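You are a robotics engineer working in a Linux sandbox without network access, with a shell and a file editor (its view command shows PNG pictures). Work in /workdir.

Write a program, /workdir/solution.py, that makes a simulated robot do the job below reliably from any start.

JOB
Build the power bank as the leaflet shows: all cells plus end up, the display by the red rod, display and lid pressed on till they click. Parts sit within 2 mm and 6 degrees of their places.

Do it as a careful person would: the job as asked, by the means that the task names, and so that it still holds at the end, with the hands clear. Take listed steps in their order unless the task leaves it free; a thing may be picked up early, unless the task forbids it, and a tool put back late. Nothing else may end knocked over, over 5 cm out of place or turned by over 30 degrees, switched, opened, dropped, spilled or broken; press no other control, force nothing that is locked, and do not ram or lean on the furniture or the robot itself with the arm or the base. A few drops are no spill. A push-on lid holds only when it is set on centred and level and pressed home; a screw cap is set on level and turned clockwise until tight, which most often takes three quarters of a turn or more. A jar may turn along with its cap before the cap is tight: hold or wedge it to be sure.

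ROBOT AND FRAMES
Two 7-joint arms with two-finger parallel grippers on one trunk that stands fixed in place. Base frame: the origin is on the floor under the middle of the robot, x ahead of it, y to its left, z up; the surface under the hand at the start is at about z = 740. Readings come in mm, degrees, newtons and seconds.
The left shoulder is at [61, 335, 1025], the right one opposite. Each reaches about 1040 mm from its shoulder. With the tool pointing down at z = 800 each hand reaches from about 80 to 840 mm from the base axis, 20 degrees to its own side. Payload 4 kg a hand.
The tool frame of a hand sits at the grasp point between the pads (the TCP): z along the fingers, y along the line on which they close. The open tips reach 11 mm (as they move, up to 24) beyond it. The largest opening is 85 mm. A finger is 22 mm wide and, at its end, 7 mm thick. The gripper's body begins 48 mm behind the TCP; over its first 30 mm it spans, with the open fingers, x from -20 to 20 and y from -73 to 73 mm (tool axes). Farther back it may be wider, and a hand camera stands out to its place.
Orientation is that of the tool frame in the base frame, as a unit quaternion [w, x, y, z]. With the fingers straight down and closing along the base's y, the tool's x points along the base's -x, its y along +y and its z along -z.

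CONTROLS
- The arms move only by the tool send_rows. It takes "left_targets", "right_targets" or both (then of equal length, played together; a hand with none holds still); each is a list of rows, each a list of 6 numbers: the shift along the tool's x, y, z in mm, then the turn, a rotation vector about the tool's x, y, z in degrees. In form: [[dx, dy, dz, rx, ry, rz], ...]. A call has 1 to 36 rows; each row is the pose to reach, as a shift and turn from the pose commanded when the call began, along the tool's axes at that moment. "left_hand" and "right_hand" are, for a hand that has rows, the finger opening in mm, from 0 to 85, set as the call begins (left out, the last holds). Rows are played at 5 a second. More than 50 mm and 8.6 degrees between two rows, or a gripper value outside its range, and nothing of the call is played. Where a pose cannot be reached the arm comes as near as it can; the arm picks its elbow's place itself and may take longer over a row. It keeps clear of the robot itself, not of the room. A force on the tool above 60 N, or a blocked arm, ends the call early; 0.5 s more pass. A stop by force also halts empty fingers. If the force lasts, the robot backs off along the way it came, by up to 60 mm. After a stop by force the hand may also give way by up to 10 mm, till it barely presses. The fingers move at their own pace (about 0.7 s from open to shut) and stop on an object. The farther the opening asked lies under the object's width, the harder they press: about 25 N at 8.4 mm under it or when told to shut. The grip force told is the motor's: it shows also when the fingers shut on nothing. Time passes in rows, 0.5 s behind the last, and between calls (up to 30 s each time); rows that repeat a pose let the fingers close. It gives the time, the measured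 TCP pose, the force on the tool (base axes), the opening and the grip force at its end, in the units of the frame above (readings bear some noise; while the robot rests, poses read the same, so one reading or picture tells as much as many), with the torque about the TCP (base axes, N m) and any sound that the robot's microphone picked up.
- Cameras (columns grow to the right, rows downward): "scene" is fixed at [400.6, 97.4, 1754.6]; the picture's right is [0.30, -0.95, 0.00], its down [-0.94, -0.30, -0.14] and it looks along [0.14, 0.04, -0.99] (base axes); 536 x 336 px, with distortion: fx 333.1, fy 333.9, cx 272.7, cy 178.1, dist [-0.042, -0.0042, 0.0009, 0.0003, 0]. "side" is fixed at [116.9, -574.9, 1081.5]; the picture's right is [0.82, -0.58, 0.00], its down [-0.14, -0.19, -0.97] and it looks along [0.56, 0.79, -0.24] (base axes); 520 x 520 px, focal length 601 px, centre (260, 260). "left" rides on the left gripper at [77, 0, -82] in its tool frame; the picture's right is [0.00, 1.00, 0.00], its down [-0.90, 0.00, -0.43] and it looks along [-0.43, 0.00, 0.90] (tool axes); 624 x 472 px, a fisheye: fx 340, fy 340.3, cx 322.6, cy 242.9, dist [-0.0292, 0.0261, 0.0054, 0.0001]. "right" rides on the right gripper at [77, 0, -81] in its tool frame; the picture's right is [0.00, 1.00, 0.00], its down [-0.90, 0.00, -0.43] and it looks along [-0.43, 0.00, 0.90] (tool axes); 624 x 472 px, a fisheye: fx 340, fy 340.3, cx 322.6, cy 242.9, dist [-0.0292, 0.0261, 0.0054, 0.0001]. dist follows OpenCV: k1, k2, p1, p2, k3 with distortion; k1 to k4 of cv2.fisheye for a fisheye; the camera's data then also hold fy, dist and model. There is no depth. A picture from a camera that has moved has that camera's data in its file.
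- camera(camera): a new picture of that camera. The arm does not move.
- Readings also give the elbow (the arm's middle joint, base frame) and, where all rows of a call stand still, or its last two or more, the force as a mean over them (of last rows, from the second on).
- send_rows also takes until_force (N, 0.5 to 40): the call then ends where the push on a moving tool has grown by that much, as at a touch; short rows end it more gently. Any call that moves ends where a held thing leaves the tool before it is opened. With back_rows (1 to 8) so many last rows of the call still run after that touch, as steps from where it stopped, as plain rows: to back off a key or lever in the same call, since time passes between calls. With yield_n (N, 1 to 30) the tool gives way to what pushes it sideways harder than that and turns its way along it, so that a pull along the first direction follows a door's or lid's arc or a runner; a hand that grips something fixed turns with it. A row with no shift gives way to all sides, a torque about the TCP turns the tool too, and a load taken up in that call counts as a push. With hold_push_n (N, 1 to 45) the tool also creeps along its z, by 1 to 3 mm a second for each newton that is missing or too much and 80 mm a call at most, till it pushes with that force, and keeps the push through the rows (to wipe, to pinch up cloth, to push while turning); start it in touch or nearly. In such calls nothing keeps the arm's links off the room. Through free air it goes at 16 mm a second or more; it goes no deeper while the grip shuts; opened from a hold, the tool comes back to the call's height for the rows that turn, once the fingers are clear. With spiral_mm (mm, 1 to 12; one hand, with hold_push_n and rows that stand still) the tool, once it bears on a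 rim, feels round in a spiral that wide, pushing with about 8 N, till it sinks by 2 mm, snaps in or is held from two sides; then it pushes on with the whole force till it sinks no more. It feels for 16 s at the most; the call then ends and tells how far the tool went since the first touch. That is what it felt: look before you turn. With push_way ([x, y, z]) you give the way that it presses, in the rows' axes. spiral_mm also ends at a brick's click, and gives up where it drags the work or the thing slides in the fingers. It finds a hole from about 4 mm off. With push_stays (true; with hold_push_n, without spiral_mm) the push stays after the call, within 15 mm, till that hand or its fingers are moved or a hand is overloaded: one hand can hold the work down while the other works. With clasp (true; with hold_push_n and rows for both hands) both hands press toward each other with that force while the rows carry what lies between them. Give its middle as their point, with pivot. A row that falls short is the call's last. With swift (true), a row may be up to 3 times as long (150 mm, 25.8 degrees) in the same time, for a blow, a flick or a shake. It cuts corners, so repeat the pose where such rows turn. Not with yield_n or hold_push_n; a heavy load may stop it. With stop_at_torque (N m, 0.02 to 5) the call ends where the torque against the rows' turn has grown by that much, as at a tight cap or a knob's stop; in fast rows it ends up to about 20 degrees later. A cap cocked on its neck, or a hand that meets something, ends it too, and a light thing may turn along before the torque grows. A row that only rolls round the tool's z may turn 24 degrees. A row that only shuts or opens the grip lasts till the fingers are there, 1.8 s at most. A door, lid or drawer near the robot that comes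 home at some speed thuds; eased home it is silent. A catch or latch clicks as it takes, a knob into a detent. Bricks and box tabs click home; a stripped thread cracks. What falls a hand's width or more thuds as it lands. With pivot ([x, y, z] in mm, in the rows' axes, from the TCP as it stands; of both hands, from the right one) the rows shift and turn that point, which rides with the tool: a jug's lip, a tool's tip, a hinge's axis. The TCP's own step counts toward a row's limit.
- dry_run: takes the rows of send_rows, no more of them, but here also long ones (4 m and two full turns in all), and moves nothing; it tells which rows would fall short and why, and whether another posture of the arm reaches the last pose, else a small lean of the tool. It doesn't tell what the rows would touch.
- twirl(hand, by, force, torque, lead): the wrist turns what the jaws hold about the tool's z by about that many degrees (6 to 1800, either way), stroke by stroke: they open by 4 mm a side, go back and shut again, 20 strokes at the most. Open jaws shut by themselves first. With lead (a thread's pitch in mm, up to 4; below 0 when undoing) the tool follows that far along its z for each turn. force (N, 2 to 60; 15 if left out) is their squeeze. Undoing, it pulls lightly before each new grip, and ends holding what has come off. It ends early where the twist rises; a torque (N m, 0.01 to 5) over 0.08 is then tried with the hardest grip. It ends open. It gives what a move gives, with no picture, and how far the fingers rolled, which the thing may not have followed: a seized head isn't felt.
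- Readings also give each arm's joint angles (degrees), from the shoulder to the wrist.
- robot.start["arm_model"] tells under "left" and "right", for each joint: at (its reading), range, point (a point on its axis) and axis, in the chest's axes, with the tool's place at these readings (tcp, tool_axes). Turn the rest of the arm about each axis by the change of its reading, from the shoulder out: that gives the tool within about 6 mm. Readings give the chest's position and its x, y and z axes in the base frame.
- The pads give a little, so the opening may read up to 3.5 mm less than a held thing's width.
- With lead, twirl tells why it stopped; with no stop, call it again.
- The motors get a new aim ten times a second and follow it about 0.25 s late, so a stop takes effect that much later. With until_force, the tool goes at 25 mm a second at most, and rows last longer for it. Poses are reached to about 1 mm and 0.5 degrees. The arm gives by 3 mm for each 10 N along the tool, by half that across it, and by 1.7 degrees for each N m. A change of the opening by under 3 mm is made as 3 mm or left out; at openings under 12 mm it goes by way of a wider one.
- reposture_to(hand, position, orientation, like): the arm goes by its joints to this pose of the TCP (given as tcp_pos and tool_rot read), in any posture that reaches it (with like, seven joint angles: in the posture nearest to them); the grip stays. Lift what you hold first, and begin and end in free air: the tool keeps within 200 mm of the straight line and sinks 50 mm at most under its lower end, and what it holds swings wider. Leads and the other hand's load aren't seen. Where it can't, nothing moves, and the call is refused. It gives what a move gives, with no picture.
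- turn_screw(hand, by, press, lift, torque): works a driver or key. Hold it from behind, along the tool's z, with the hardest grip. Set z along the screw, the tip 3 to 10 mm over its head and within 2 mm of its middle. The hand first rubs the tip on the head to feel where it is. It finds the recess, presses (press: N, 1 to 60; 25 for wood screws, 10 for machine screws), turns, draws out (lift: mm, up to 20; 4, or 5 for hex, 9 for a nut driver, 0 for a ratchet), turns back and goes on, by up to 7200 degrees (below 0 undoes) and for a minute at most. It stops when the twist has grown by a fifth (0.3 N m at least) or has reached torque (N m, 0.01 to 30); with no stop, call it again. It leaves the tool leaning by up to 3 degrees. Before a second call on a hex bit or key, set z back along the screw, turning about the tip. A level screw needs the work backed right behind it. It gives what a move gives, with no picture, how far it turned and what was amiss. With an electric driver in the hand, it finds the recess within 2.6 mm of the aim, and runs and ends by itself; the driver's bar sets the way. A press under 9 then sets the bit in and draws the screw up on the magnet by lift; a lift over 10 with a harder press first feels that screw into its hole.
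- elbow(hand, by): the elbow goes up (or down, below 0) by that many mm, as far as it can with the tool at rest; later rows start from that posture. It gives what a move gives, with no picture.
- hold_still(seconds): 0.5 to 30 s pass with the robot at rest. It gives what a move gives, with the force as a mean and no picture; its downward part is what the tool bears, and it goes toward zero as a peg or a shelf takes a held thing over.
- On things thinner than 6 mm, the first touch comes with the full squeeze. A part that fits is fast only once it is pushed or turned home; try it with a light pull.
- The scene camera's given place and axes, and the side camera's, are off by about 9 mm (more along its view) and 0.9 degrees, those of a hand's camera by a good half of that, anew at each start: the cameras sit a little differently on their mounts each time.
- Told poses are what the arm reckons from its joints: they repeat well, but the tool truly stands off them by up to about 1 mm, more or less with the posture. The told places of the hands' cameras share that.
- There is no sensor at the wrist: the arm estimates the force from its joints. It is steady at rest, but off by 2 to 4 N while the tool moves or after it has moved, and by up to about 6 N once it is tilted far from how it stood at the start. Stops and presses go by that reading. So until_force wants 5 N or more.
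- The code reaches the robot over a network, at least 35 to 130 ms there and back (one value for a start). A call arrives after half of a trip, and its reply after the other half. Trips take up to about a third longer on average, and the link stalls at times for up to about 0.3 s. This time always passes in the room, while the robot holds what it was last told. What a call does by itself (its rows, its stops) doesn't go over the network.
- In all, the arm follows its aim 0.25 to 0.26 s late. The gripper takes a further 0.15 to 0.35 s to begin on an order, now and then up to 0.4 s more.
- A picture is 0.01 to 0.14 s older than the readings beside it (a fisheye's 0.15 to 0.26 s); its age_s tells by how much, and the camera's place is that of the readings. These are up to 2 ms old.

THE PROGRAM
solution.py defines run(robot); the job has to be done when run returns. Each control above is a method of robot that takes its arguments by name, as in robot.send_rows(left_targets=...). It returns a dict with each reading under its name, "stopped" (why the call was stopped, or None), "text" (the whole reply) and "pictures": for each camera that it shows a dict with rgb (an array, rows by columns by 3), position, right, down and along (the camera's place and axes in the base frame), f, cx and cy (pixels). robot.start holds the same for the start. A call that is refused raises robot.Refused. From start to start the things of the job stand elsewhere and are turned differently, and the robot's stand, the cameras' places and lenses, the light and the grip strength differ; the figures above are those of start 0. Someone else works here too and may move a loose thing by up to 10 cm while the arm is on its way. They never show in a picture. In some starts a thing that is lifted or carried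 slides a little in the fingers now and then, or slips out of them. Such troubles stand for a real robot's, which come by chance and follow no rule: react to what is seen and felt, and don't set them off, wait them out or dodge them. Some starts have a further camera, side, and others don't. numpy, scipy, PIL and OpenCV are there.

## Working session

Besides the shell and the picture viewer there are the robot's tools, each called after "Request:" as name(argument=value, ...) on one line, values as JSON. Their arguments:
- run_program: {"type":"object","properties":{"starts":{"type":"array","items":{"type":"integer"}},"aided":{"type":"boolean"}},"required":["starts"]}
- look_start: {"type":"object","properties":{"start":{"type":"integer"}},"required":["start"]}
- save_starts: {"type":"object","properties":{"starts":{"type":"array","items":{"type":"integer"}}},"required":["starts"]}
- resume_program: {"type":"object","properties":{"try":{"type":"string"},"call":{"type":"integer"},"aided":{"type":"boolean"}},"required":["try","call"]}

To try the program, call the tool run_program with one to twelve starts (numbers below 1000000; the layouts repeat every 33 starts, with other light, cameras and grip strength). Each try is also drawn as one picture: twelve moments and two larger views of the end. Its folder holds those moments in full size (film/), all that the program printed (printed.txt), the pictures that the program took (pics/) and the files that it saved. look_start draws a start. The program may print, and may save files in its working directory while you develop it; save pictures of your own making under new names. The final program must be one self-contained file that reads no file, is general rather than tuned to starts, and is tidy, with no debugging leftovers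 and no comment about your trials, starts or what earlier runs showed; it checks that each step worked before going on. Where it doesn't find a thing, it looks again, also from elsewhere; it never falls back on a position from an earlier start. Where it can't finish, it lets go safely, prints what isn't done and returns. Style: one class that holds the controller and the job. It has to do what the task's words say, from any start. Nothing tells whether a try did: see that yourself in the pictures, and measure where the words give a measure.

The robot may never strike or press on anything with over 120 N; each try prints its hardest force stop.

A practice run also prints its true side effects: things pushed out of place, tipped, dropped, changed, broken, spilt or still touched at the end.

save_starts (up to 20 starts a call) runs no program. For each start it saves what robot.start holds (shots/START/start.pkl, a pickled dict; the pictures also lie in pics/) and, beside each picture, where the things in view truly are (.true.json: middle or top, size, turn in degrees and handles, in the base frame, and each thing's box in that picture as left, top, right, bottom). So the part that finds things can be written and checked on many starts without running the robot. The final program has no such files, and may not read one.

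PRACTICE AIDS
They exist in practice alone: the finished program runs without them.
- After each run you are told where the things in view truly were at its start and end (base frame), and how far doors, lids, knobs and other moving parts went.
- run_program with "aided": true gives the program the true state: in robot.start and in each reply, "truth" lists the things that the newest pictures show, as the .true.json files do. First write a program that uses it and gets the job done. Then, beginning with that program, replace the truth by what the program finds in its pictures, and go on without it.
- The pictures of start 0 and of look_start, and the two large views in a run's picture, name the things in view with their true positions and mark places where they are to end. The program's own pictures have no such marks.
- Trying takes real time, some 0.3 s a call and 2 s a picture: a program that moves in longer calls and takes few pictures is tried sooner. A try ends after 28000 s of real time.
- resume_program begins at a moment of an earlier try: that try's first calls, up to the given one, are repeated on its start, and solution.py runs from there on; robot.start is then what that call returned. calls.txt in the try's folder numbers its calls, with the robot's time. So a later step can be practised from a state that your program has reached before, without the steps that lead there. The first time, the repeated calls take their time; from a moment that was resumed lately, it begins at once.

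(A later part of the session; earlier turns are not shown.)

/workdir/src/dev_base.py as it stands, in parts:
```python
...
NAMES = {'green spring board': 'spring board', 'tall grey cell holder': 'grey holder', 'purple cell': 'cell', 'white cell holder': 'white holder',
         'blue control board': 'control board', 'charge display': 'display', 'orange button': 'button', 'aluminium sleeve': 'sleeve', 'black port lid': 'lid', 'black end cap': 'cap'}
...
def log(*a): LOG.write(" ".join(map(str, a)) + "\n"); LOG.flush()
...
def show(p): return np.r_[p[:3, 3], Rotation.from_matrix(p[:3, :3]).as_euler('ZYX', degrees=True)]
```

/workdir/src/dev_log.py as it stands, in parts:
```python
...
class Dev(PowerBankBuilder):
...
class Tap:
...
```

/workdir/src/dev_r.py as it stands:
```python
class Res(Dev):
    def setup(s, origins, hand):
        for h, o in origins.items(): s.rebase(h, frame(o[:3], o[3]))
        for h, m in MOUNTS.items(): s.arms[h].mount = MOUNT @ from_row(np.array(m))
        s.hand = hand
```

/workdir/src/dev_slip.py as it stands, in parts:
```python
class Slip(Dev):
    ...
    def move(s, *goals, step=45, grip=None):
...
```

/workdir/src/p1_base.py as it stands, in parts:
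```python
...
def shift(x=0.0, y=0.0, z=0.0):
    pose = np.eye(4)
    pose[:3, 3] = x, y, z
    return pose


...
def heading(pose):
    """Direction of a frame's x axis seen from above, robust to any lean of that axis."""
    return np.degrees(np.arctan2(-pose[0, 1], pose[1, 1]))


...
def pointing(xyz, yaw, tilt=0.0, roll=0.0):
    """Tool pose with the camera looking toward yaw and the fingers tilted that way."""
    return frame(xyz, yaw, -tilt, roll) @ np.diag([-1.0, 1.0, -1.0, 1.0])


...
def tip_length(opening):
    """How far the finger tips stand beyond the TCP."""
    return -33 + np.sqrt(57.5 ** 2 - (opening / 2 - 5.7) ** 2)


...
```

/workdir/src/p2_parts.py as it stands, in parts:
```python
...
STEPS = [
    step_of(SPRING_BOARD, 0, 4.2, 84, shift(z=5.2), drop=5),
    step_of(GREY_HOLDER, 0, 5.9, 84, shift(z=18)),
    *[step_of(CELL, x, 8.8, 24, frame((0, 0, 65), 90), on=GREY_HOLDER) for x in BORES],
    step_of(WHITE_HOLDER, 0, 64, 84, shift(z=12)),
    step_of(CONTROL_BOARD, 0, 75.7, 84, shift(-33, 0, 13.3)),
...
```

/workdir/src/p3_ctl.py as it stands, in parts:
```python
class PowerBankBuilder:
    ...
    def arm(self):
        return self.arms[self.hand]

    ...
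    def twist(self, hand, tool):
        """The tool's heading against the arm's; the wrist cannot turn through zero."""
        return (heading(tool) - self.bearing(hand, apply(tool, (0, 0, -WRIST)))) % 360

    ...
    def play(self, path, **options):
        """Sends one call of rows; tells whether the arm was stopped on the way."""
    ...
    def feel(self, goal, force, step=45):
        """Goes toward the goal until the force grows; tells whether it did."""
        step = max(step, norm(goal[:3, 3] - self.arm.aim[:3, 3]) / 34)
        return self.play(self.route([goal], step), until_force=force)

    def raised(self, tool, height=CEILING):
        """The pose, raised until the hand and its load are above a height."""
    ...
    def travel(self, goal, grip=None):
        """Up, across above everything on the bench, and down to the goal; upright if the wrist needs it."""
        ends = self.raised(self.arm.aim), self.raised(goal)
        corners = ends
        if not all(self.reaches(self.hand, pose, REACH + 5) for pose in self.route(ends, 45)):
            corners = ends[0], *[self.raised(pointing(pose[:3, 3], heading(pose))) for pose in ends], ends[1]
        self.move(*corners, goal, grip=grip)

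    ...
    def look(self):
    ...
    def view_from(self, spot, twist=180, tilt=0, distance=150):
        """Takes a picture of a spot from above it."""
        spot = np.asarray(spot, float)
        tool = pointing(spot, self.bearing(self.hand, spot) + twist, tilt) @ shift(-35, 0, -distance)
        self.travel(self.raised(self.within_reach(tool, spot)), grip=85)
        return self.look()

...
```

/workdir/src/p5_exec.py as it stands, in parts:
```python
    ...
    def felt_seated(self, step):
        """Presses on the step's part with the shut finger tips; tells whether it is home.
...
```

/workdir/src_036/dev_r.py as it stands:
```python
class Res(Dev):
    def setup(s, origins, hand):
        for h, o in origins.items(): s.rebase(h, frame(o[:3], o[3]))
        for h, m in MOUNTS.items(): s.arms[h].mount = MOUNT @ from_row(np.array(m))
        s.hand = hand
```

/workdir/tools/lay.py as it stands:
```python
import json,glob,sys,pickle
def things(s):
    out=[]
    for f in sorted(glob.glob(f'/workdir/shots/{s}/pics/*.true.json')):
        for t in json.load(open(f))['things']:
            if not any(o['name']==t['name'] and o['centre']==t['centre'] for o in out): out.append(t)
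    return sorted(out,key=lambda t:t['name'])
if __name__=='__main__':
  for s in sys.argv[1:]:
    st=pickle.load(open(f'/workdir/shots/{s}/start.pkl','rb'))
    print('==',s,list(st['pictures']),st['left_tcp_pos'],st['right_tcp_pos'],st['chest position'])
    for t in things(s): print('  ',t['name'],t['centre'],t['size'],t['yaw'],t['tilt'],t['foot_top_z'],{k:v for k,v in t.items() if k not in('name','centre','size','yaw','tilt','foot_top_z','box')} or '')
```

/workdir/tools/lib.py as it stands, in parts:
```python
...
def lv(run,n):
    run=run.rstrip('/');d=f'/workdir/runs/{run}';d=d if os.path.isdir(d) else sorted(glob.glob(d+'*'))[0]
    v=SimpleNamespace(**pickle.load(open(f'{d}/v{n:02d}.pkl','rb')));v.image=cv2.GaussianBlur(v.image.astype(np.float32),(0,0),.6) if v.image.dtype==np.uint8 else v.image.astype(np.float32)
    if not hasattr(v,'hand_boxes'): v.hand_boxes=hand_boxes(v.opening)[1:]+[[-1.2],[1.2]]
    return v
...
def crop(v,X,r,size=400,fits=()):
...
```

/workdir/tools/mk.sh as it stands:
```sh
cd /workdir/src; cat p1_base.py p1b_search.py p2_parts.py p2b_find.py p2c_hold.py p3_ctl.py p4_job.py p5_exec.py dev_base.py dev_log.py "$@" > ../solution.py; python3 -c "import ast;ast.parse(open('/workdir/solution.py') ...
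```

```bash
cd /workdir/runs/041_start432 && cat printed.txt | tail -30 | cut -c1-300; sed -n 1377,1535p log.txt | grep -v "    fit\|view" | cut -c1-220
```

```text
PLAN 10 display call 963 ('display', 'left', (0, 0, 0, 0), 0, 'cost 0.0', 'direct') 0s
  REVIEW display True [136.37  99.77 -10.73   1.41   0.01  -0.01] sc 0.63 st 0.03
  mv l call 968 t 1678 [ 136.48   99.66   30.92 -178.51] e [-0.1  -0.12  0.58] 9   F [1.5, -1.1, 0.2] o 29.6  load None
  mv l call 971 t 1680 [ 136.18   99.76   15.22 -178.51] e [ 0.2  -0.01  0.7 ] 9   F [-0.1, -1.2, 0.7] o 29.6  load None
  mv l call 972 t 1682 [ 135.98  100.06   16.62 -178.51] e [ 0.39  0.29 -0.7 ]    F [-0.9, -1.3, 1.9] o 16.0  load None
  mv l call 973 t 1683 [ 135.98  100.06   16.62 -178.51] e [ 0.39  0.29 -0.7 ]    F [-1.0, -1.3, 2.4] o 16.0  load None
  HAND display [ 0.42 -0.1   0.15  0.02 -0.02 -0.01] 
      T display [ 42.01  44.01 100.02] 0.0 0
  HAND display [ 0.02 -0.04  0.02  0.01 -0.15 -0.  ] 
  mv l call 981 t 1696 [  42.03    0.31  110.22 -179.97] e [ 0.03 -0.12 -1.97] 6 STOP  F [0.7, -0.1, 1.3] o 16.0  load [42.82  0.28 83.03  0.02 -0.08  0.28]
  LOWER display (np.float64(1.0),) True
  mv l call 982 t 1697 [  41.83    0.51  111.32 -179.97] e [0.2 0.2 0.1]    F [0.7, 0.0, -0.3] o 16.0  load [42.62  0.48 84.13  0.02 -0.08  0.28]
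  mv l call 983 t 1699 [  41.83    0.51  111.42 -179.97] e [0.2 0.2 0. ]    F [0.7, 0.0, -0.2] o 25.6  load None
  mv l call 985 t 1701 [  42.13    0.91  161.32 -179.97] e [-0.25  0.55 -0.1 ]    F [1.5, -0.9, -1.1] o 25.6  load None
  mv l call 987 t 1708 [ 42.33  -0.09 134.02  -0.38] e [0.33 0.09 0.2 ]    F [-0.5, -0.1, -1.2] o 0.0  load None
  mv l call 988 t 1709 [ 42.03   0.31 118.42  -0.38] e [ 0.03 -0.31  0.1 ] 9   F [-0.9, -1.3, 0.9] o 0.0  load None
  mv l call 989 t 1714 [ 42.33   1.11 113.52   0.11] e [  0.33  -1.11 -28.  ] 22 STOP  F [-2.3, -0.5, 2.4] o 0.0 snap load None
  mv l call 990 t 1715 [ 42.43  -0.49 162.82   0.19] e [0.1  1.6  0.71]    F [1.1, -0.5, -2.7] o 0.0  load None
  FELT display True
PLAN 11 button call 990 ('button', 'right', (0, 0, 0, 0), 0, 'cost 0.5', 'direct') 0s
  mv l call 991 t 1719 [-289.44 -239.77  243.22   89.69] e [ 0.4  -1.35  0.8 ]    F [1.1, -1.8, -0.7] o 0.0  load None
      T display [42.4  -0.02 84.61] 0.0 0
  REVIEW button True [322.11 179.97 -10.5    0.    -0.     0.02] sc 0.64 st 0.01
  mv r call 996 t 1730 [322.12 180.    33.81  30.12] e [ 0.03 -0.02  0.41] 9   F [-2.2, -0.3, -1.4] o 25.6  load None
  mv r call 999 t 1732 [322.32 180.3   16.21  30.12] e [ 0.36 -0.18  0.58] 9   F [-1.4, 0.2, 0.8] o 25.6  load None
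  mv r call 1000 t 1734 [322.32 180.1   16.61  30.12] e [ 0.26 -0.01  0.18]    F [-1.4, 0.4, 0.1] o 12.0  load None
  mv r call 1001 t 1735 [322.32 180.1   16.61  30.12] e [ 0.26 -0.01  0.18]    F [-1.7, 0.1, 0.1] o 12.0  load None
  HAND button [-0.2   0.01 -0.09 -0.    0.    0.  ] 
  mv r call 1005 t 1739 [322.62 180.1   42.41  30.12] e [0.37 0.12 1.29]    F [-2.7, 0.9, -0.7] o 12.0  load [ 322.7   180.05   15.21 -149.88    0.22    0.14]
TESTSLIP button call 1007 [273. 158.] z15 [(array([308., 173.,  -6.]), 138.0, 0)]
PRINT Setback: the button was let fall
  mv r call 1008 t 1744 [273.43 158.27  43.41  53.66] e [-0.04  0.23  0.19]    F [-2.9, -0.7, 0.5] o 33.6  load None
      T button [308.33 173.09  -6.39] 138.0 0
STOCK 10s
    sleeve True [-149.72  127.67  -11.2    15.5    -0.03    0.06] sc 0.75 st 0.01 m 0.00
    lid True [-319.99  -77.1   -10.37 -140.24   -0.1    -0.84] sc 0.75 st 0.01 m 0.00
    button True [308.53 173.61 -10.45  -0.    -0.01   0.02] sc 0.66 st 0.01 m 1.41
PLAN 11 button call 1035 ('button', 'right', (0, 0, 0, 0), 0, 'cost 0.5', 'direct') 0s
  REVIEW button True [309.16 173.48 -10.5   -0.    -0.     0.  ] sc 0.59 st 0.00
  mv r call 1041 t 1807 [309.12 173.29  33.71  30.02] e [-0.13  0.15  0.5 ] 9   F [-2.3, -0.8, -1.4] o 26.0  load None
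  mv r call 1044 t 1809 [309.02 173.29  16.31  30.02] e [-0.21  0.1   0.48] 9   F [-2.5, -0.1, 0.5] o 26.0  load None
  mv r call 1045 t 1811 [309.02 173.69  17.41  30.02] e [-0.01 -0.25 -0.62]    F [-2.0, 0.3, 2.2] o 12.0  load None
  mv r call 1046 t 1812 [309.02 173.69  17.41  30.02] e [-0.01 -0.25 -0.62]    F [-2.4, -0.2, 0.6] o 12.0  load None
  HAND button [-0.47  0.02 -0.2  -0.    0.   -0.  ] 
      T button [ 11.38  43.97 100.61] -72.0 4
  HAND button [-0.01 -0.03 -0.2  -0.    0.02  0.  ] 
  mv r call 1055 t 1830 [  12.8     0.57  109.21 -179.98] e [ 0.33  0.17 -1.24] 6   F [-2.0, 0.3, 2.7] o 12.0  load [12.39  0.55 80.9   0.02 -0.14 -0.  ]
  LOWER button (np.float64(1.0),) True
  mv r call 1056 t 1831 [  13.2     0.57  107.81 -179.98] e [-0.07  0.17  0.16]    F [-1.9, -0.2, -0.4] o 22.4  load None
  mv r call 1058 t 1834 [  13.      0.47  158.71 -179.98] e [ 0.08  0.22 -0.68]    F [-2.4, -0.3, -0.1] o 22.4  load None
  mv r call 1059 t 1835 [  12.7     0.07  157.91 -179.98] e [ 0.36 -0.22  0.25]    F [-1.9, -0.5, -0.8] o 85.1  load None
      T button [12.4  -1.03 86.61] -73.0 0
  SEATED button True
PLAN 12 sleeve call 1061 ('sleeve', 'left', (0, 0, 0, 0), 0, 'cost 0.5', 'direct') 0s
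  REVIEW sleeve True [-149.57  128.28  -11.51   15.51    0.      0.27] sc 0.67 st 0.01
  mv l call 1067 t 1850 [-149.74  128.21  110.92 -164.37] e [ 0.19  0.38 -0.1 ] 9   F [0.5, -1.1, 1.3] o 43.1  load None
  mv l call 1070 t 1853 [-150.04  127.91   75.02 -164.37] e [0.56 0.17 0.29] 9   F [-0.1, -1.0, 0.4] o 43.1  load None
  mv l call 1071 t 1855 [-150.14  127.91   75.12 -164.37] e [0.65 0.19 0.19]    F [0.2, -1.2, 0.2] o 28.9  load None
  mv l call 1072 t 1856 [-150.14  127.91   75.12 -164.37] e [0.65 0.19 0.19]    F [0.0, -1.1, 0.2] o 28.9  load None
  HAND sleeve [ 0.2  -0.11  0.04 -0.19 -0.01 -0.06] 
      T sleeve [  0.    54.99 154.02] 180.0 0
  HAND sleeve [-0.41 -0.57 -0.13 -0.32  0.11  0.  ] 
  mv l call 1081 t 1870 [ -0.87   0.39 179.42 179.71] e [0.05 0.   0.22] 9   F [-1.1, -1.7, -0.8] o 28.9  load [-0.31  0.31 92.7  -0.36  0.02 -0.1 ]
  mv l call 1082 t 1878 [ -0.37   0.29  86.22 179.87] e [-0.45 -0.08 -1.08] 6 STOP  F [0.2, -1.3, 1.1] o 28.9  load [ 0.43  0.22 -0.5  -0.19 -0.15 -0.1 ]
  LOWER sleeve (np.float64(1.0),) True
  mv l call 1083 t 1879 [ -0.37   0.29  86.22 179.87] e [ 0. -0.  0.]    F [0.6, -1.2, 1.1] o 39.1  load None
  mv l call 1085 t 1882 [ -0.57   0.79 136.52 179.87] e [ 0.1   0.15 -0.3 ]    F [0.8, -2.5, -1.0] o 39.1  load None
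  mv l call 1086 t 1883 [ -0.57   0.79 136.52 179.87] e [ 0.07  0.1  -0.2 ]    F [0.7, -2.5, -1.0] o 84.7  load None
      T sleeve [ 0.03 -0.01 45.02] 180.0 0
  SEATED sleeve True
PLAN 13 lid call 1088 ('lid', 'left', (0, 0, 0, 0), 0, 'cost 0.0', 'direct') 0s
```

View /workdir/runs/041_start432/film.png

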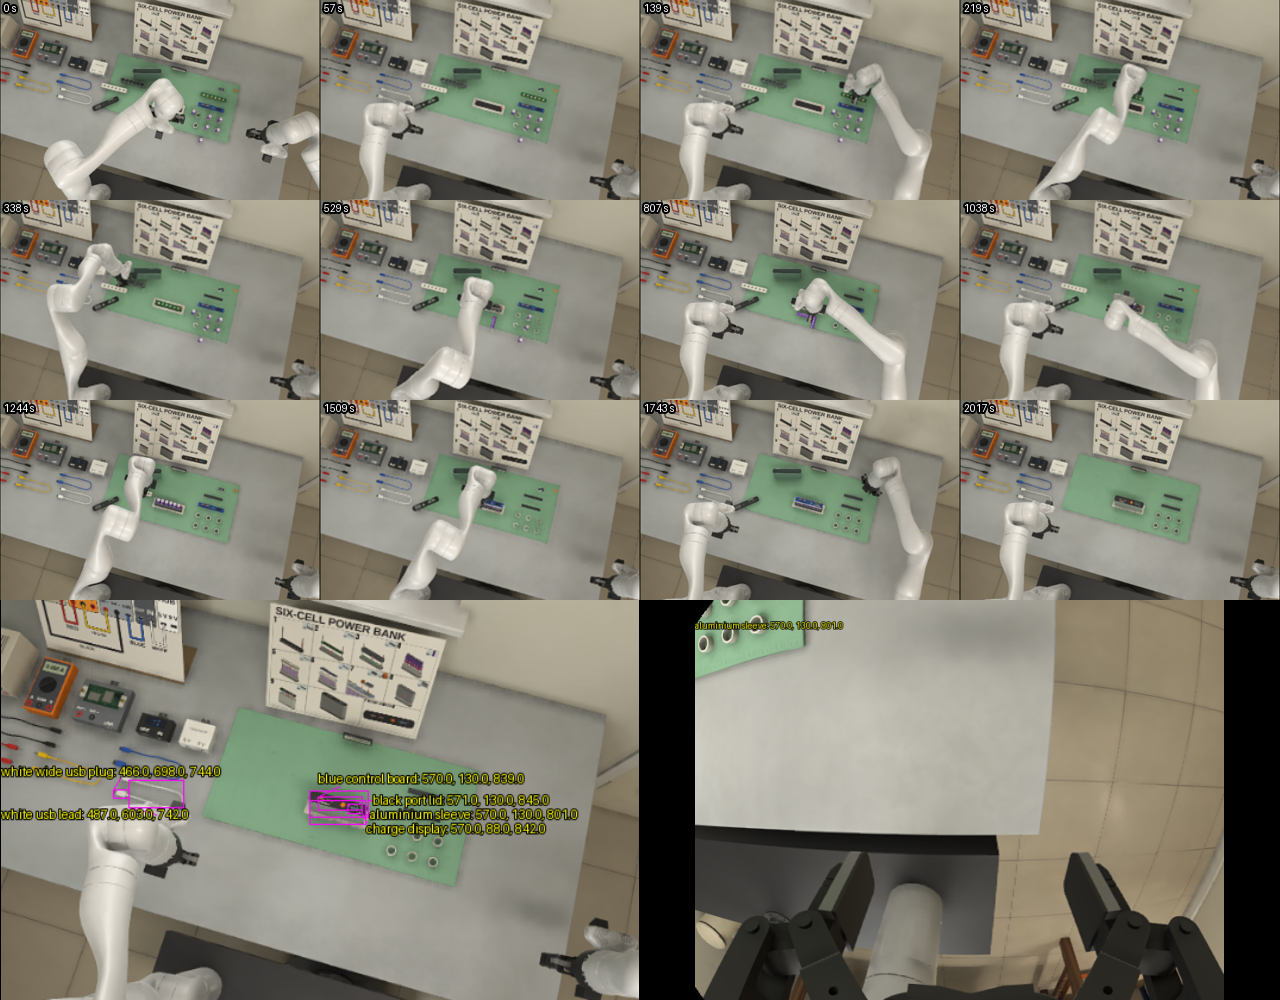

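```bash
cd /workdir/runs/041_start432 && tail -8 calls.txt | cut -c1-200; cat /workdir/src/dev_hook.py; cat /workdir/tools/lib.py; cat /workdir/tools/ed.py
```

```text
1177 1998.5 s send_rows
1178 1999.5 s send_rows
1179 2005.4 s send_rows
1180 2006.4 s send_rows
1181 2007.5 s send_rows
1182 2012.0 s send_rows
1183 2013.2 s send_rows
1184 2016.8 s send_rows
_cr = cell_reversed
LIE = [True]
def cell_reversed(views, pose, blockers):
    r = _cr(views, pose, blockers)
    if abs(pose[2, 2]) < .5 and LIE[0]:
        return _cr(views, pose @ frame((0, 0, 65), roll=180), blockers)
    if pose[2, 2] < -.5 or (r and pose[2, 2] > .5 and HOOK.stood): LIE[0] = False
    return r
class HOOK(Dev):
    stood = False
    def set_down(s, goal, moved):
        super().set_down(goal, moved); HOOK.stood |= moved.kind is CELL and moved.rest.upright
    def first_look(s):
        super().first_look()
        p = [p for p in s.loose if p.kind is SPRING_BOARD][0]
        plan = s.plan_direct(p, without(s.loose, p))
        if plan and s.take(plan): s.attempt(s.free_hand)
def run(robot):
    try: HOOK(Tap(robot)).build()
    except Exception:
        import traceback; log(traceback.format_exc()); _print(traceback.format_exc().splitlines()[-1][:150])
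import sys,pickle,glob,os,time;sys.path.insert(0,'/workdir/tools')
src=''.join(open(f).read() for f in sorted(glob.glob('/workdir/src/p[0-9]*.py'),key=lambda f:f.replace('_',' ')))
exec(src)
np.set_printoptions(precision=2,suppress=True,linewidth=200)
from mont import grid,gam
def show(p): return np.r_[p[:3, 3], Rotation.from_matrix(p[:3, :3]).as_euler('ZYX', degrees=True)]
def lv(run,n):
    run=run.rstrip('/');d=f'/workdir/runs/{run}';d=d if os.path.isdir(d) else sorted(glob.glob(d+'*'))[0]
    v=SimpleNamespace(**pickle.load(open(f'{d}/v{n:02d}.pkl','rb')));v.image=cv2.GaussianBlur(v.image.astype(np.float32),(0,0),.6) if v.image.dtype==np.uint8 else v.image.astype(np.float32)
    if not hasattr(v,'hand_boxes'): v.hand_boxes=hand_boxes(v.opening)[1:]+[[-1.2],[1.2]]
    return v
def rgb(v): return gam(np.clip(v.image,0,255),.7)
def crop(v,X,r,size=400,fits=()):
    c=project(v,apply(inv(v.camera),X));s=size/(2*r)
    A=np.array([[s,0,size/2-s*c[0]],[0,s,size/2-s*c[1]]])
    im=cv2.warpAffine(rgb(v),A,(size,size),flags=cv2.INTER_CUBIC)
    for f in fits:
        for m in f.matches:
            if m.view is v:
                for u,o,g in zip(m.pixels,m.offsets,m.contrast):
                    q=A@np.r_[u,1];cv2.circle(im,(int(round(q[0])),int(round(q[1]))),1,(0,255,0) if abs(o)<.7 and g>8 else (255,0,0),0)
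    return im
CAL=pickle.load(open('/workdir/tools/cal17.pkl','rb'))
def survey17(s,idx=(7,8,9,10,17,18,19,20)):
    V=[lv(f'017_start{s}',i) for i in idx]
    for v in V: v.camera=v.tool@CAL[s,v.hand][0]
    return V,CAL[s,'left'][1]

from lay import things
NAMES = {'green spring board': 'spring board', 'tall grey cell holder': 'grey holder', 'purple cell': 'cell', 'white cell holder': 'white holder',
         'blue control board': 'control board', 'charge display': 'display', 'orange button': 'button', 'aluminium sleeve': 'sleeve', 'black port lid': 'lid'}
import glob
def rep(old,new,count=1):
    hits=[f for f in sorted(glob.glob('/workdir/src/p*.py'))+['/workdir/src/dev_log.py'] if old in open(f).read()]
    assert len(hits)==1,(hits,old)
    s=open(hits[0]).read();assert count==0 or s.count(old)==count,(s.count(old),old)
    open(hits[0],'w').write(s.replace(old,new))
def block(first,last,new):
    """replace from first up to (not including) last; last=None: to the end of file"""
    hits=[f for f in sorted(glob.glob('/workdir/src/p*.py')) if first in open(f).read()]
    assert len(hits)==1,(hits,first)
    s=open(hits[0]).read();a=s.index(first);b=s.index(last,a+1) if last else len(s)
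    open(hits[0],'w').write(s[:a]+new+s[b:])
```

```bash
cd /workdir && cat > src/dev_x.py <<'EOF'
MOUNTS = {'left': [1.17,-1.6,-5.65,0.09,0.53,0.17], 'right': [-0.58,1.6,-1.4,-0.34,0.17,0]}
def run(robot):
    s = Res(Tap(robot)); s.setup({'left': [570.01,131.03,755.98,-90.03], 'right': [571.04,130.4,757.39,-90.02]}, 'left')
    Dev.verbose = True
    s.built = STEPS[:13]
    def tr(tag):
        back = inv(s.arm.origin)
        for t in s.robot.truth or []:
            if t['name'] in NAMES: log('   ', tag, NAMES[t['name']], np.array(t['centre']), t['yaw'], t['tilt'])
    try:
        for tw, tilt in ((180, 0), (90, 0), (180, 40), (90, 40), (270, 40)):
            s.view_from((0, 0, 90), tw, tilt, distance=70); tr('A')
        step = STEPS[13]
        for x in (-7, 22, 62, -62):
            st = SimpleNamespace(**{**vars(step), 'touch': shift(x, 0, 9)})
            s.clicked = False
            top = st.pose @ st.touch
            tool = min((pointing(top[:3, 3], heading(top) + turn) @ shift(z=-tip_length(0)) for turn in (0, 180)), key=lambda tool: abs(s.twist(s.hand, tool) - 180))
            s.travel(s.raised(tool), grip=0); s.feel(shift(z=5) @ tool, 9); s.feel(shift(z=-28) @ tool, 8, 1)
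            log('TOUCH', x, s.tool[2, 3] - tool[2, 3]); s.move(s.raised(shift(z=50) @ s.arm.aim))
        s.felt_seated(step)
        s.view_from((0, 0, 90), 180, 0, distance=70); tr('B')
    except Exception:
        import traceback; log(traceback.format_exc())
EOF
bash tools/mk.sh dev_r.py dev_x.py
```

```text
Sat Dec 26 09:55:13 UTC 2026
```

Request:
resume_program(try="041_start432", call=1183, aided=true)

```text
start 432: the program ran to its end; ended at 2096 s after 41 calls; force stops 0; side effects: none; picture: runs/042_start432/film.png
truly, at the start (base frame, mm): green spring board middle [680.0, -85.0, 755.0], turned -90.0 degrees; tall grey cell holder middle [640.0, 345.0, 755.0], turned -90.0 degrees; purple cell middle [440.0, -71.0, 772.0], turned 81.0 degrees; purple cell middle [510.0, -85.0, 778.0], turned -90.0 degrees; purple cell middle [510.0, -140.0, 778.0], turned -90.0 degrees; purple cell middle [568.0, -1.0, 778.0], turned 71.0 degrees; purple cell middle [565.0, -85.0, 778.0], turned -90.0 degrees; purple cell middle [565.0, -140.0, 778.0], turned -90.0 degrees; white cell holder middle [586.0, 433.0, 752.0], turned 92.0 degrees; blue control board middle [623.0, -85.0, 760.0], turned -90.0 degrees; orange button middle [750.0, -192.0, 751.0], turned 34.0 degrees; aluminium sleeve middle [698.0, 280.0, 790.0], turned 106.0 degrees; charge display middle [733.0, -115.0, 750.0], turned -90.0 degrees; black port lid middle [493.0, 450.0, 750.0], turned 130.0 degrees; black end cap middle [570.0, 130.0, 795.0], turned -90.0 degrees; green job board middle [625.0, 130.0, 759.0], turned -90.0 degrees
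truly, at the end (base frame, mm): green spring board middle [570.0, 130.0, 763.0], turned -90.0 degrees; tall grey cell holder middle [571.0, 130.0, 771.0], turned 90.0 degrees; purple cell middle [571.0, 162.0, 798.0], turned -129.0 degrees; purple cell middle [571.0, 79.0, 798.0], turned 34.0 degrees; purple cell middle [571.0, 182.0, 798.0], turned 60.0 degrees; purple cell middle [571.0, 99.0, 798.0], turned -145.0 degrees; purple cell middle [571.0, 120.0, 798.0], turned 119.0 degrees; purple cell middle [571.0, 141.0, 798.0], turned 122.0 degrees; white cell holder middle [571.0, 130.0, 827.0], turned 90.0 degrees; blue control board middle [570.0, 130.0, 839.0], turned -90.0 degrees; orange button middle [570.0, 118.0, 844.0], turned -163.0 degrees; aluminium sleeve middle [570.0, 130.0, 801.0], turned 90.0 degrees; charge display middle [570.0, 88.0, 842.0], turned -89.0 degrees; black port lid middle [571.0, 130.0, 845.0], turned -90.0 degrees; black end cap middle [570.0, 130.0, 795.0], turned -90.0 degrees; green job board middle [625.0, 130.0, 759.0], turned -90.0 degrees
```

```bash
cd /workdir/runs/042_start432 && grep -v "^      T" log.txt | cut -c1-200; cd /workdir/tools; cat > t_x.py <<'EOF'
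from lib import *
V=[lv('042_start432',i) for i in range(6)]
ims=[crop(v,(0,0,88),150,600) for v in V]
cv2.imwrite('/tmp/a.png',np.vstack([np.hstack(ims[:3]),np.hstack(ims[3:])])[...,::-1])
EOF
python3 t_x.py
```

```text
  view 0 t 2018
    A spring board [570. 130. 763.] -90.0 0
    A grey holder [571. 131. 771.] 90.0 0
    A cell [571. 162. 798.] -129.0 0
    A cell [571.  79. 798.] 34.0 0
    A cell [571. 182. 798.] 60.0 0
    A cell [571. 100. 798.] -145.0 0
    A cell [571. 120. 798.] 119.0 0
    A cell [571. 141. 798.] 122.0 0
    A white holder [571. 130. 827.] 90.0 0
    A control board [570. 130. 839.] -90.0 0
    A button [570. 118. 844.] -163.0 0
    A sleeve [570. 130. 801.] 90.0 0
    A display [570.  88. 842.] -89.0 0
    A lid [571. 130. 845.] -90.0 0
    A cap [570. 130. 795.] -90.0 0
  view 1 t 2023
    A spring board [570. 130. 763.] -90.0 0
    A grey holder [571. 131. 771.] 90.0 0
    A cell [571. 162. 798.] -129.0 0
    A cell [571.  79. 798.] 34.0 0
    A cell [571. 182. 798.] 60.0 0
    A cell [571. 100. 798.] -145.0 0
    A cell [571. 120. 798.] 119.0 0
    A cell [571. 141. 798.] 122.0 0
    A white holder [571. 130. 827.] 90.0 0
    A control board [570. 130. 839.] -90.0 0
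    A button [570. 118. 844.] -163.0 0
    A sleeve [570. 130. 801.] 90.0 0
    A display [570.  88. 842.] -89.0 0
    A lid [571. 130. 845.] -90.0 0
    A cap [570. 130. 795.] -90.0 0
  view 2 t 2029
    A spring board [570. 130. 763.] -90.0 0
    A grey holder [571. 131. 771.] 90.0 0
    A cell [571. 162. 798.] -129.0 0
    A cell [571.  79. 798.] 34.0 0
    A cell [571. 182. 798.] 60.0 0
    A cell [571. 100. 798.] -145.0 0
    A cell [571. 120. 798.] 119.0 0
    A cell [571. 141. 798.] 122.0 0
    A white holder [571. 130. 827.] 90.0 0
    A control board [570. 130. 839.] -90.0 0
    A button [570. 118. 844.] -163.0 0
    A sleeve [570. 130. 801.] 90.0 0
    A display [570.  88. 842.] -89.0 0
    A lid [571. 130. 845.] -90.0 0
    A cap [570. 130. 795.] -90.0 0
  mv l call 11 t 2036 [ 17.13  -6.5  166.02 -21.88] e [ 0.17 -0.34 -0.01]    F [-2.2, -2.8, 0.2] o 85.1  load None
  view 3 t 2037
    A spring board [570. 130. 763.] -90.0 0
    A grey holder [571. 131. 771.] 90.0 0
    A cell [571. 162. 798.] -129.0 0
    A cell [571.  79. 798.] 34.0 0
    A cell [571. 182. 798.] 60.0 0
    A cell [571. 100. 798.] -145.0 0
    A cell [571. 120. 798.] 119.0 0
    A cell [571. 141. 798.] 122.0 0
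    A white holder [571. 130. 827.] 90.0 0
    A control board [570. 130. 839.] -90.0 0
    A button [570. 118. 844.] -163.0 0
    A sleeve [570. 130. 801.] 90.0 0
    A display [570.  88. 842.] -89.0 0
    A lid [571. 130. 845.] -90.0 0
    A cap [570. 130. 795.] -90.0 0
  view 4 t 2047
    A spring board [570. 130. 763.] -90.0 0
    A grey holder [571. 131. 771.] 90.0 0
    A cell [571. 162. 798.] -129.0 0
    A cell [571.  79. 798.] 34.0 0
    A cell [571. 182. 798.] 60.0 0
    A cell [571. 100. 798.] -145.0 0
    A cell [571. 120. 798.] 119.0 0
    A cell [571. 141. 798.] 122.0 0
    A white holder [571. 130. 827.] 90.0 0
    A control board [570. 130. 839.] -90.0 0
    A button [570. 118. 844.] -163.0 0
    A sleeve [570. 130. 801.] 90.0 0
    A display [570.  88. 842.] -89.0 0
    A lid [571. 130. 845.] -90.0 0
    A cap [570. 130. 795.] -90.0 0
  mv l call 19 t 2055 [ -7.07   0.19 119.92   0.03] e [-0.07 -0.19  0.3 ] 9   F [2.3, -1.9, 0.8] o 0.0  load None
  mv l call 20 t 2057 [ -6.87   0.49 116.92   0.03] e [  0.13  -0.49 -29.7 ] 8 STOP  F [1.0, -0.6, 1.0] o 0.0  load None
TOUCH -7 1.7032192447005627
  mv l call 23 t 2061 [ 22.23  -0.2  120.42  -0.13] e [ 0.23  0.2  -0.2 ] 9   F [-0.3, -0.9, -0.5] o 0.0  load None
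  mv l call 24 t 2064 [ 22.13   0.2  117.02  -0.13] e [  0.13  -0.2  -29.8 ] 8 STOP  F [-1.2, -1.1, 0.8] o 0.0  load None
TOUCH 22 1.8032192447005855
  mv l call 27 t 2068 [ 61.73   0.42 119.82   0.03] e [-0.27 -0.42  0.4 ] 9   F [0.2, -0.6, -0.1] o 0.0  load None
  mv l call 28 t 2070 [ 62.03   0.32 116.92   0.03] e [  0.03  -0.32 -29.7 ] 8 STOP  F [-0.3, -0.3, 1.6] o 0.0  load None
TOUCH 62 1.7032192447005627
  mv l call 31 t 2074 [-62.17  -0.54 119.92  -0.13] e [-0.17  0.54  0.3 ] 9   F [0.5, -0.7, 1.1] o 0.0  load None
  mv l call 32 t 2077 [-62.27   0.36 116.72  -0.13] e [ -0.27  -0.36 -29.5 ] 8 STOP  F [0.3, 0.3, 1.1] o 0.0  load None
TOUCH -62 1.503219244700631
  mv l call 35 t 2081 [ -6.97   0.09 120.12   0.03] e [ 0.03 -0.09  0.1 ] 9   F [1.2, -1.1, 0.9] o 0.0  load None
  mv l call 36 t 2086 [ -6.67   0.79 117.02   0.03] e [  0.33  -0.79 -29.8 ] 22 STOP  F [0.7, -0.9, 1.1] o 0.0  load None
  mv l call 37 t 2090 [ -6.87   0.49 117.02   0.03] e [  0.13  -0.49 -29.8 ] 24 STOP  F [1.3, -2.0, 1.5] o 0.0  load None
  mv l call 38 t 2091 [ -6.87  -0.71 165.72   0.03] e [-0.01  1.2   1.3 ]    F [1.4, -1.9, 0.3] o 0.0  load None
  FELT lid False
  view 5 t 2096
    B spring board [570. 130. 763.] -90.0 0
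    B grey holder [571. 130. 771.] 90.0 0
    B cell [571. 162. 798.] -129.0 0
    B cell [571.  79. 798.] 34.0 0
    B cell [571. 182. 798.] 60.0 0
    B cell [571.  99. 798.] -145.0 0
    B cell [571. 120. 798.] 119.0 0
    B cell [571. 141. 798.] 122.0 0
    B white holder [571. 130. 827.] 90.0 0
    B control board [570. 130. 839.] -90.0 0
    B button [570. 118. 844.] -163.0 0
    B sleeve [570. 130. 801.] 90.0 0
    B display [570.  88. 842.] -89.0 0
    B lid [571. 130. 845.] -90.0 0
    B cap [570. 130. 795.] -90.0 0
```

View /tmp/a.png

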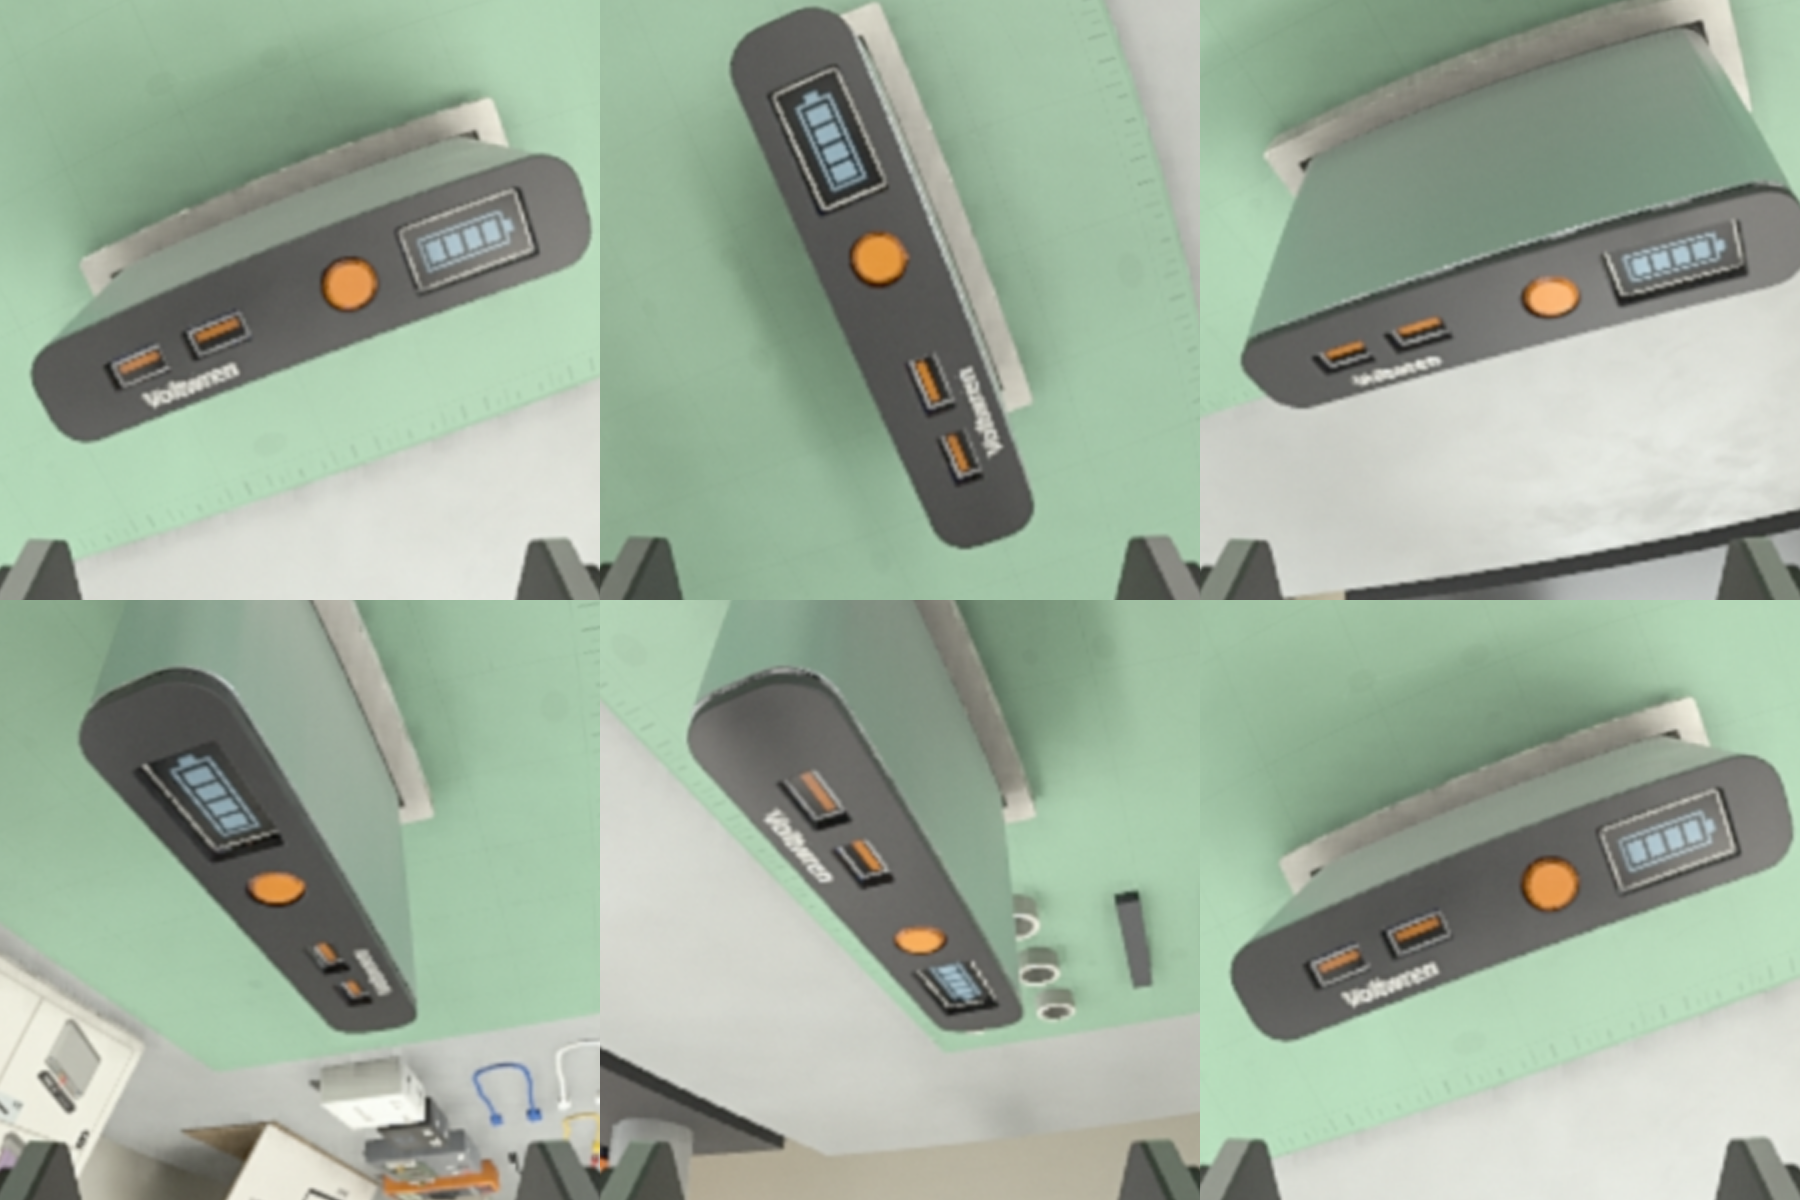

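```bash
cd /workdir && cat > src/dev_x.py <<'EOF'
MOUNTS = {'left': [1.17,-1.6,-5.65,0.09,0.53,0.17], 'right': [-0.58,1.6,-1.4,-0.34,0.17,0]}
def run(robot):
    s = Res(Tap(robot)); s.setup({'left': [570.01,131.03,755.98,-90.03], 'right': [571.04,130.4,757.39,-90.02]}, 'left')
    Dev.verbose = False
    s.built = STEPS[:13]
    def tr(tag):
        s.look()
        T = s.robot.r.camera(camera='scene')['truth'] + s.robot.truth
        log('   ', tag, {NAMES[t['name']]: (*t['centre'], t['yaw'], t['tilt']) for t in T if NAMES.get(t['name']) in ('lid', 'sleeve', 'button', 'cap')})
    try:
        step = STEPS[13]
        top = step.pose @ step.touch
        tool = min((pointing(top[:3, 3], heading(top) + turn) @ shift(z=-tip_length(0)) for turn in (0, 180)), key=lambda tool: abs(s.twist(s.hand, tool) - 180))
        s.travel(s.raised(tool), grip=0); s.feel(shift(z=5) @ tool, 9)
        for d in ((0, -3), (0, 3), (-3, 0), (3, 0)):
            s.move(shift(z=4) @ tool, step=5)
            s.feel(shift(z=-28) @ tool, 6, 1)
            at = s.tool
            s.play([shift(z=-k) @ at for k in range(1, 7)] + [shift(z=-6) @ at] * 2)
            log('PRESSED', show(s.tool), s.reading['left_wrist_force'])
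            s.play([shift(d[0] * k / 4, d[1] * k / 4, -6) @ at for k in range(1, 5)] + [shift(*d, -6) @ at] * 2)
            log('RUB', d, show(s.tool), s.reading['left_wrist_force']); tr('R')
            s.play([shift(*d, 3) @ at] * 2)
            s.move(shift(z=4) @ tool, step=5)
            s.feel(shift(z=-28) @ tool, 8, 1)
            log('TOUCH', d, s.tool[2, 3] - tool[2, 3])
        s.move(s.raised(shift(z=50) @ s.arm.aim)); tr('B')
    except Exception:
        import traceback; log(traceback.format_exc())
EOF
bash tools/mk.sh dev_r.py dev_x.py
```

```text
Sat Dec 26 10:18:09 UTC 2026
```

Request:
resume_program(try="041_start432", call=1183, aided=true)

```text
start 432: the program ran to its end; ended at 2051 s after 27 calls; force stops 0; side effects: none; picture: runs/043_start432/film.png
truly, at the start (base frame, mm): green spring board middle [680.0, -85.0, 755.0], turned -90.0 degrees; tall grey cell holder middle [640.0, 345.0, 755.0], turned -90.0 degrees; purple cell middle [440.0, -71.0, 772.0], turned 81.0 degrees; purple cell middle [510.0, -85.0, 778.0], turned -90.0 degrees; purple cell middle [510.0, -140.0, 778.0], turned -90.0 degrees; purple cell middle [568.0, -1.0, 778.0], turned 71.0 degrees; purple cell middle [565.0, -85.0, 778.0], turned -90.0 degrees; purple cell middle [565.0, -140.0, 778.0], turned -90.0 degrees; white cell holder middle [586.0, 433.0, 752.0], turned 92.0 degrees; blue control board middle [623.0, -85.0, 760.0], turned -90.0 degrees; orange button middle [750.0, -192.0, 751.0], turned 34.0 degrees; aluminium sleeve middle [698.0, 280.0, 790.0], turned 106.0 degrees; charge display middle [733.0, -115.0, 750.0], turned -90.0 degrees; black port lid middle [493.0, 450.0, 750.0], turned 130.0 degrees; black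 end cap middle [570.0, 130.0, 795.0], turned -90.0 degrees; green job board middle [625.0, 130.0, 759.0], turned -90.0 degrees
truly, at the end (base frame, mm): blue control board middle [570.0, 130.0, 839.0], turned -90.0 degrees; orange button middle [570.0, 118.0, 844.0], turned -163.0 degrees; aluminium sleeve middle [570.0, 131.0, 801.0], turned 90.0 degrees; charge display middle [570.0, 88.0, 842.0], turned -89.0 degrees; black port lid middle [571.0, 130.0, 845.0], turned -90.0 degrees; black end cap middle [570.0, 130.0, 795.0], turned -90.0 degrees; green job board middle [625.0, 130.0, 759.0], turned -90.0 degrees; power bank leaflet middle [912.0, 193.0, 873.0], turned -88.0 degrees
```

```bash
cd /workdir/runs/043_start432 && grep -v "^      T\|view" log.txt | cut -c1-300
```

```text
  mv l call 2 t 2016 [ -7.57  -0.11 119.62   0.19] e [-0.57  0.11  0.6 ] 9   F [2.6, -0.6, -0.2] o 0.0  load None
  mv l call 3 t 2017 [ -7.27  -0.31 118.82   0.19] e [-0.27  0.31  0.4 ]    F [1.5, -0.8, 0.4] o 0.0  load None
  mv l call 4 t 2019 [ -6.97   0.29 116.92   0.19] e [  0.03  -0.29 -29.7 ] 6 STOP  F [0.8, 0.1, 0.9] o 0.0  load None
  mv l call 5 t 2021 [ -6.87   0.59 116.62   0.19] e [ 0.09 -0.31 -5.7 ]    F [-0.6, 1.4, 9.7] o 0.0  load None
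PRESSED [  -6.87    0.59  116.62    0.19    0.08 -179.76] [-0.6, 1.4, 9.7]
  mv l call 6 t 2023 [ -6.97  -0.71 116.42   0.19] e [-0.   -2.01 -5.5 ]    F [2.0, 1.2, 12.9] o 0.0  load None
RUB (0, -3) [  -6.97   -0.71  116.42    0.19   -0.   -179.35] [2.0, 1.2, 12.9]
    R {'button': (570.0, 118.0, 843.0, -163.0, 0), 'sleeve': (570.0, 130.0, 801.0, 90.0, 0), 'lid': (570.0, 130.0, 845.0, -90.0, 0), 'cap': (570.0, 130.0, 795.0, -90.0, 0)}
  mv l call 9 t 2026 [ -7.07  -2.51 117.22   0.11] e [-0.09 -0.2   2.7 ]    F [3.0, 0.1, 2.3] o 0.0  load None
  mv l call 10 t 2026 [ -7.27  -0.51 116.82  -0.29] e [-0.27  0.51  2.4 ]    F [0.3, 0.8, 2.7] o 0.0  load None
  mv l call 11 t 2028 [ -7.17  -0.21 116.82  -0.29] e [ -0.17   0.21 -29.6 ] 8 STOP  F [0.0, 0.6, 0.2] o 0.0  load None
TOUCH (0, -3) 1.60321924470054
  mv l call 12 t 2030 [ -6.97  -0.71 118.72   0.11] e [0.03 0.71 0.5 ]    F [0.5, -0.3, -0.9] o 0.0  load None
  mv l call 13 t 2032 [ -6.67  -0.61 117.02   0.11] e [  0.33   0.61 -29.8 ] 6 STOP  F [-0.1, 0.4, 0.0] o 0.0  load None
  mv l call 14 t 2034 [ -6.67  -0.21 116.82   0.19] e [ 0.01 -0.34 -5.8 ]    F [-1.3, 1.5, 8.7] o 0.0  load None
PRESSED [ -6.67  -0.21 116.82   0.19  -0.08 179.76] [-1.3, 1.5, 8.7]
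  mv l call 15 t 2036 [ -6.87   2.29 116.82   0.19] e [-0.19  0.16 -5.8 ]    F [-3.7, 1.3, 13.8] o 0.0  load None
RUB (0, 3) [ -6.87   2.29 116.82   0.19  -0.16 179.68] [-3.7, 1.3, 13.8]
    R {'button': (573.0, 118.0, 844.0, -163.0, 2), 'sleeve': (572.0, 130.0, 801.0, 90.0, 2), 'lid': (574.0, 130.0, 845.0, -90.0, 2), 'cap': (572.0, 130.0, 795.0, -90.0, 2)}
  mv l call 18 t 2038 [ -6.77   1.89 117.12   0.19] e [-0.11  0.47  2.9 ]    F [-1.5, 0.7, 3.6] o 0.0  load None
  mv l call 19 t 2039 [ -6.57  -0.31 116.82  -0.29] e [0.43 0.31 2.4 ]    F [-0.7, 0.7, 3.0] o 0.0  load None
  mv l call 20 t 2041 [ -6.47   0.19 116.92  -0.29] e [  0.53  -0.19 -29.7 ] 8 STOP  F [0.1, -0.2, 0.6] o 0.0  load None
TOUCH (0, 3) 1.7032192447005627
  mv l call 21 t 2042 [ -7.07  -1.01 119.22   0.19] e [-0.07  1.01 -0.  ]    F [0.6, -0.5, -2.2] o 0.0  load None
  mv l call 22 t 2044 [ -7.17  -0.51 117.12   0.19] e [ -0.17   0.51 -29.9 ] 6 STOP  F [-0.4, -0.4, -0.3] o 0.0  load None
  mv l call 23 t 2046 [ -7.27  -0.01 116.82   0.19] e [-0.12 -0.46 -5.7 ]    F [-2.5, -0.2, 8.6] o 0.0  load None
PRESSED [ -7.27  -0.01 116.82   0.19   0.08 179.76] [-2.5, -0.2, 8.6]
SHORT clock: 2048.0
left_tcp_pos: [570.1, 138.3, 872.6]
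left_tool_rot: [0.001, 0.708, -0.706, 0.0]
left_wrist_force: [-3.3, -1.6, 13.0]
left_mean force: [-3.29, -1.6, 13.03]
left_torque: [-0.04, 0.2, -0.02]
left_opening: 0.0
left_grip_force: 34.1
left_joint angles: [14.9, 41.5, -9.8, 79.6, 7.4, 59.6, 63.9]
left_elbow: [330.0, 263.9, 1341.0]
right_tcp_pos: [330.5, -418.0, 1000.3]
right_tool_rot: [0.0, 1.0, 0.002, 0.0]
right_wrist_force: [-2.9, 0.9, 0.2]
right_mean force: [-2.84, 0.88, 0.25]
right_torque: [0.09, -0.49, 0.05]
right_opening: 85.1
right_grip_force: 0.0
right_joint angles: [-93.7, 14.7, -
  mv l call 25 t 2051 [ -7.37  -0.11 194.62  68.6 ] e [  2.45   0.2  -83.51]    F [1.1, -1.0, -2.7] o 0.0  load None
Traceback (most recent call last):
  File "solution.py", line 1664, in run
    s.play([shift(d[0] * k / 4, d[1] * k / 4, -6) @ at for k in range(1, 5)] + [shift(*d, -6) @ at] * 2)
    ~~~~~~^^^^^^^^^^^^^^^^^^^^^^^^^^^^^^^^^^^^^^^^^^^^^^^^^^^^^^^^^^^^^^^^^^^^^^^^^^^^^^^^^^^^^^^^^^^^^^
  File "solution.py", line 1593, in play
    try: return super().play(path, **o)
                ~~~~~~~~~~~~^^^^^^^^^^^
  File "solution.py", line 915, in play
    raise RuntimeError(f"the {self.hand} arm fell short")
RuntimeError: the left arm fell short
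```

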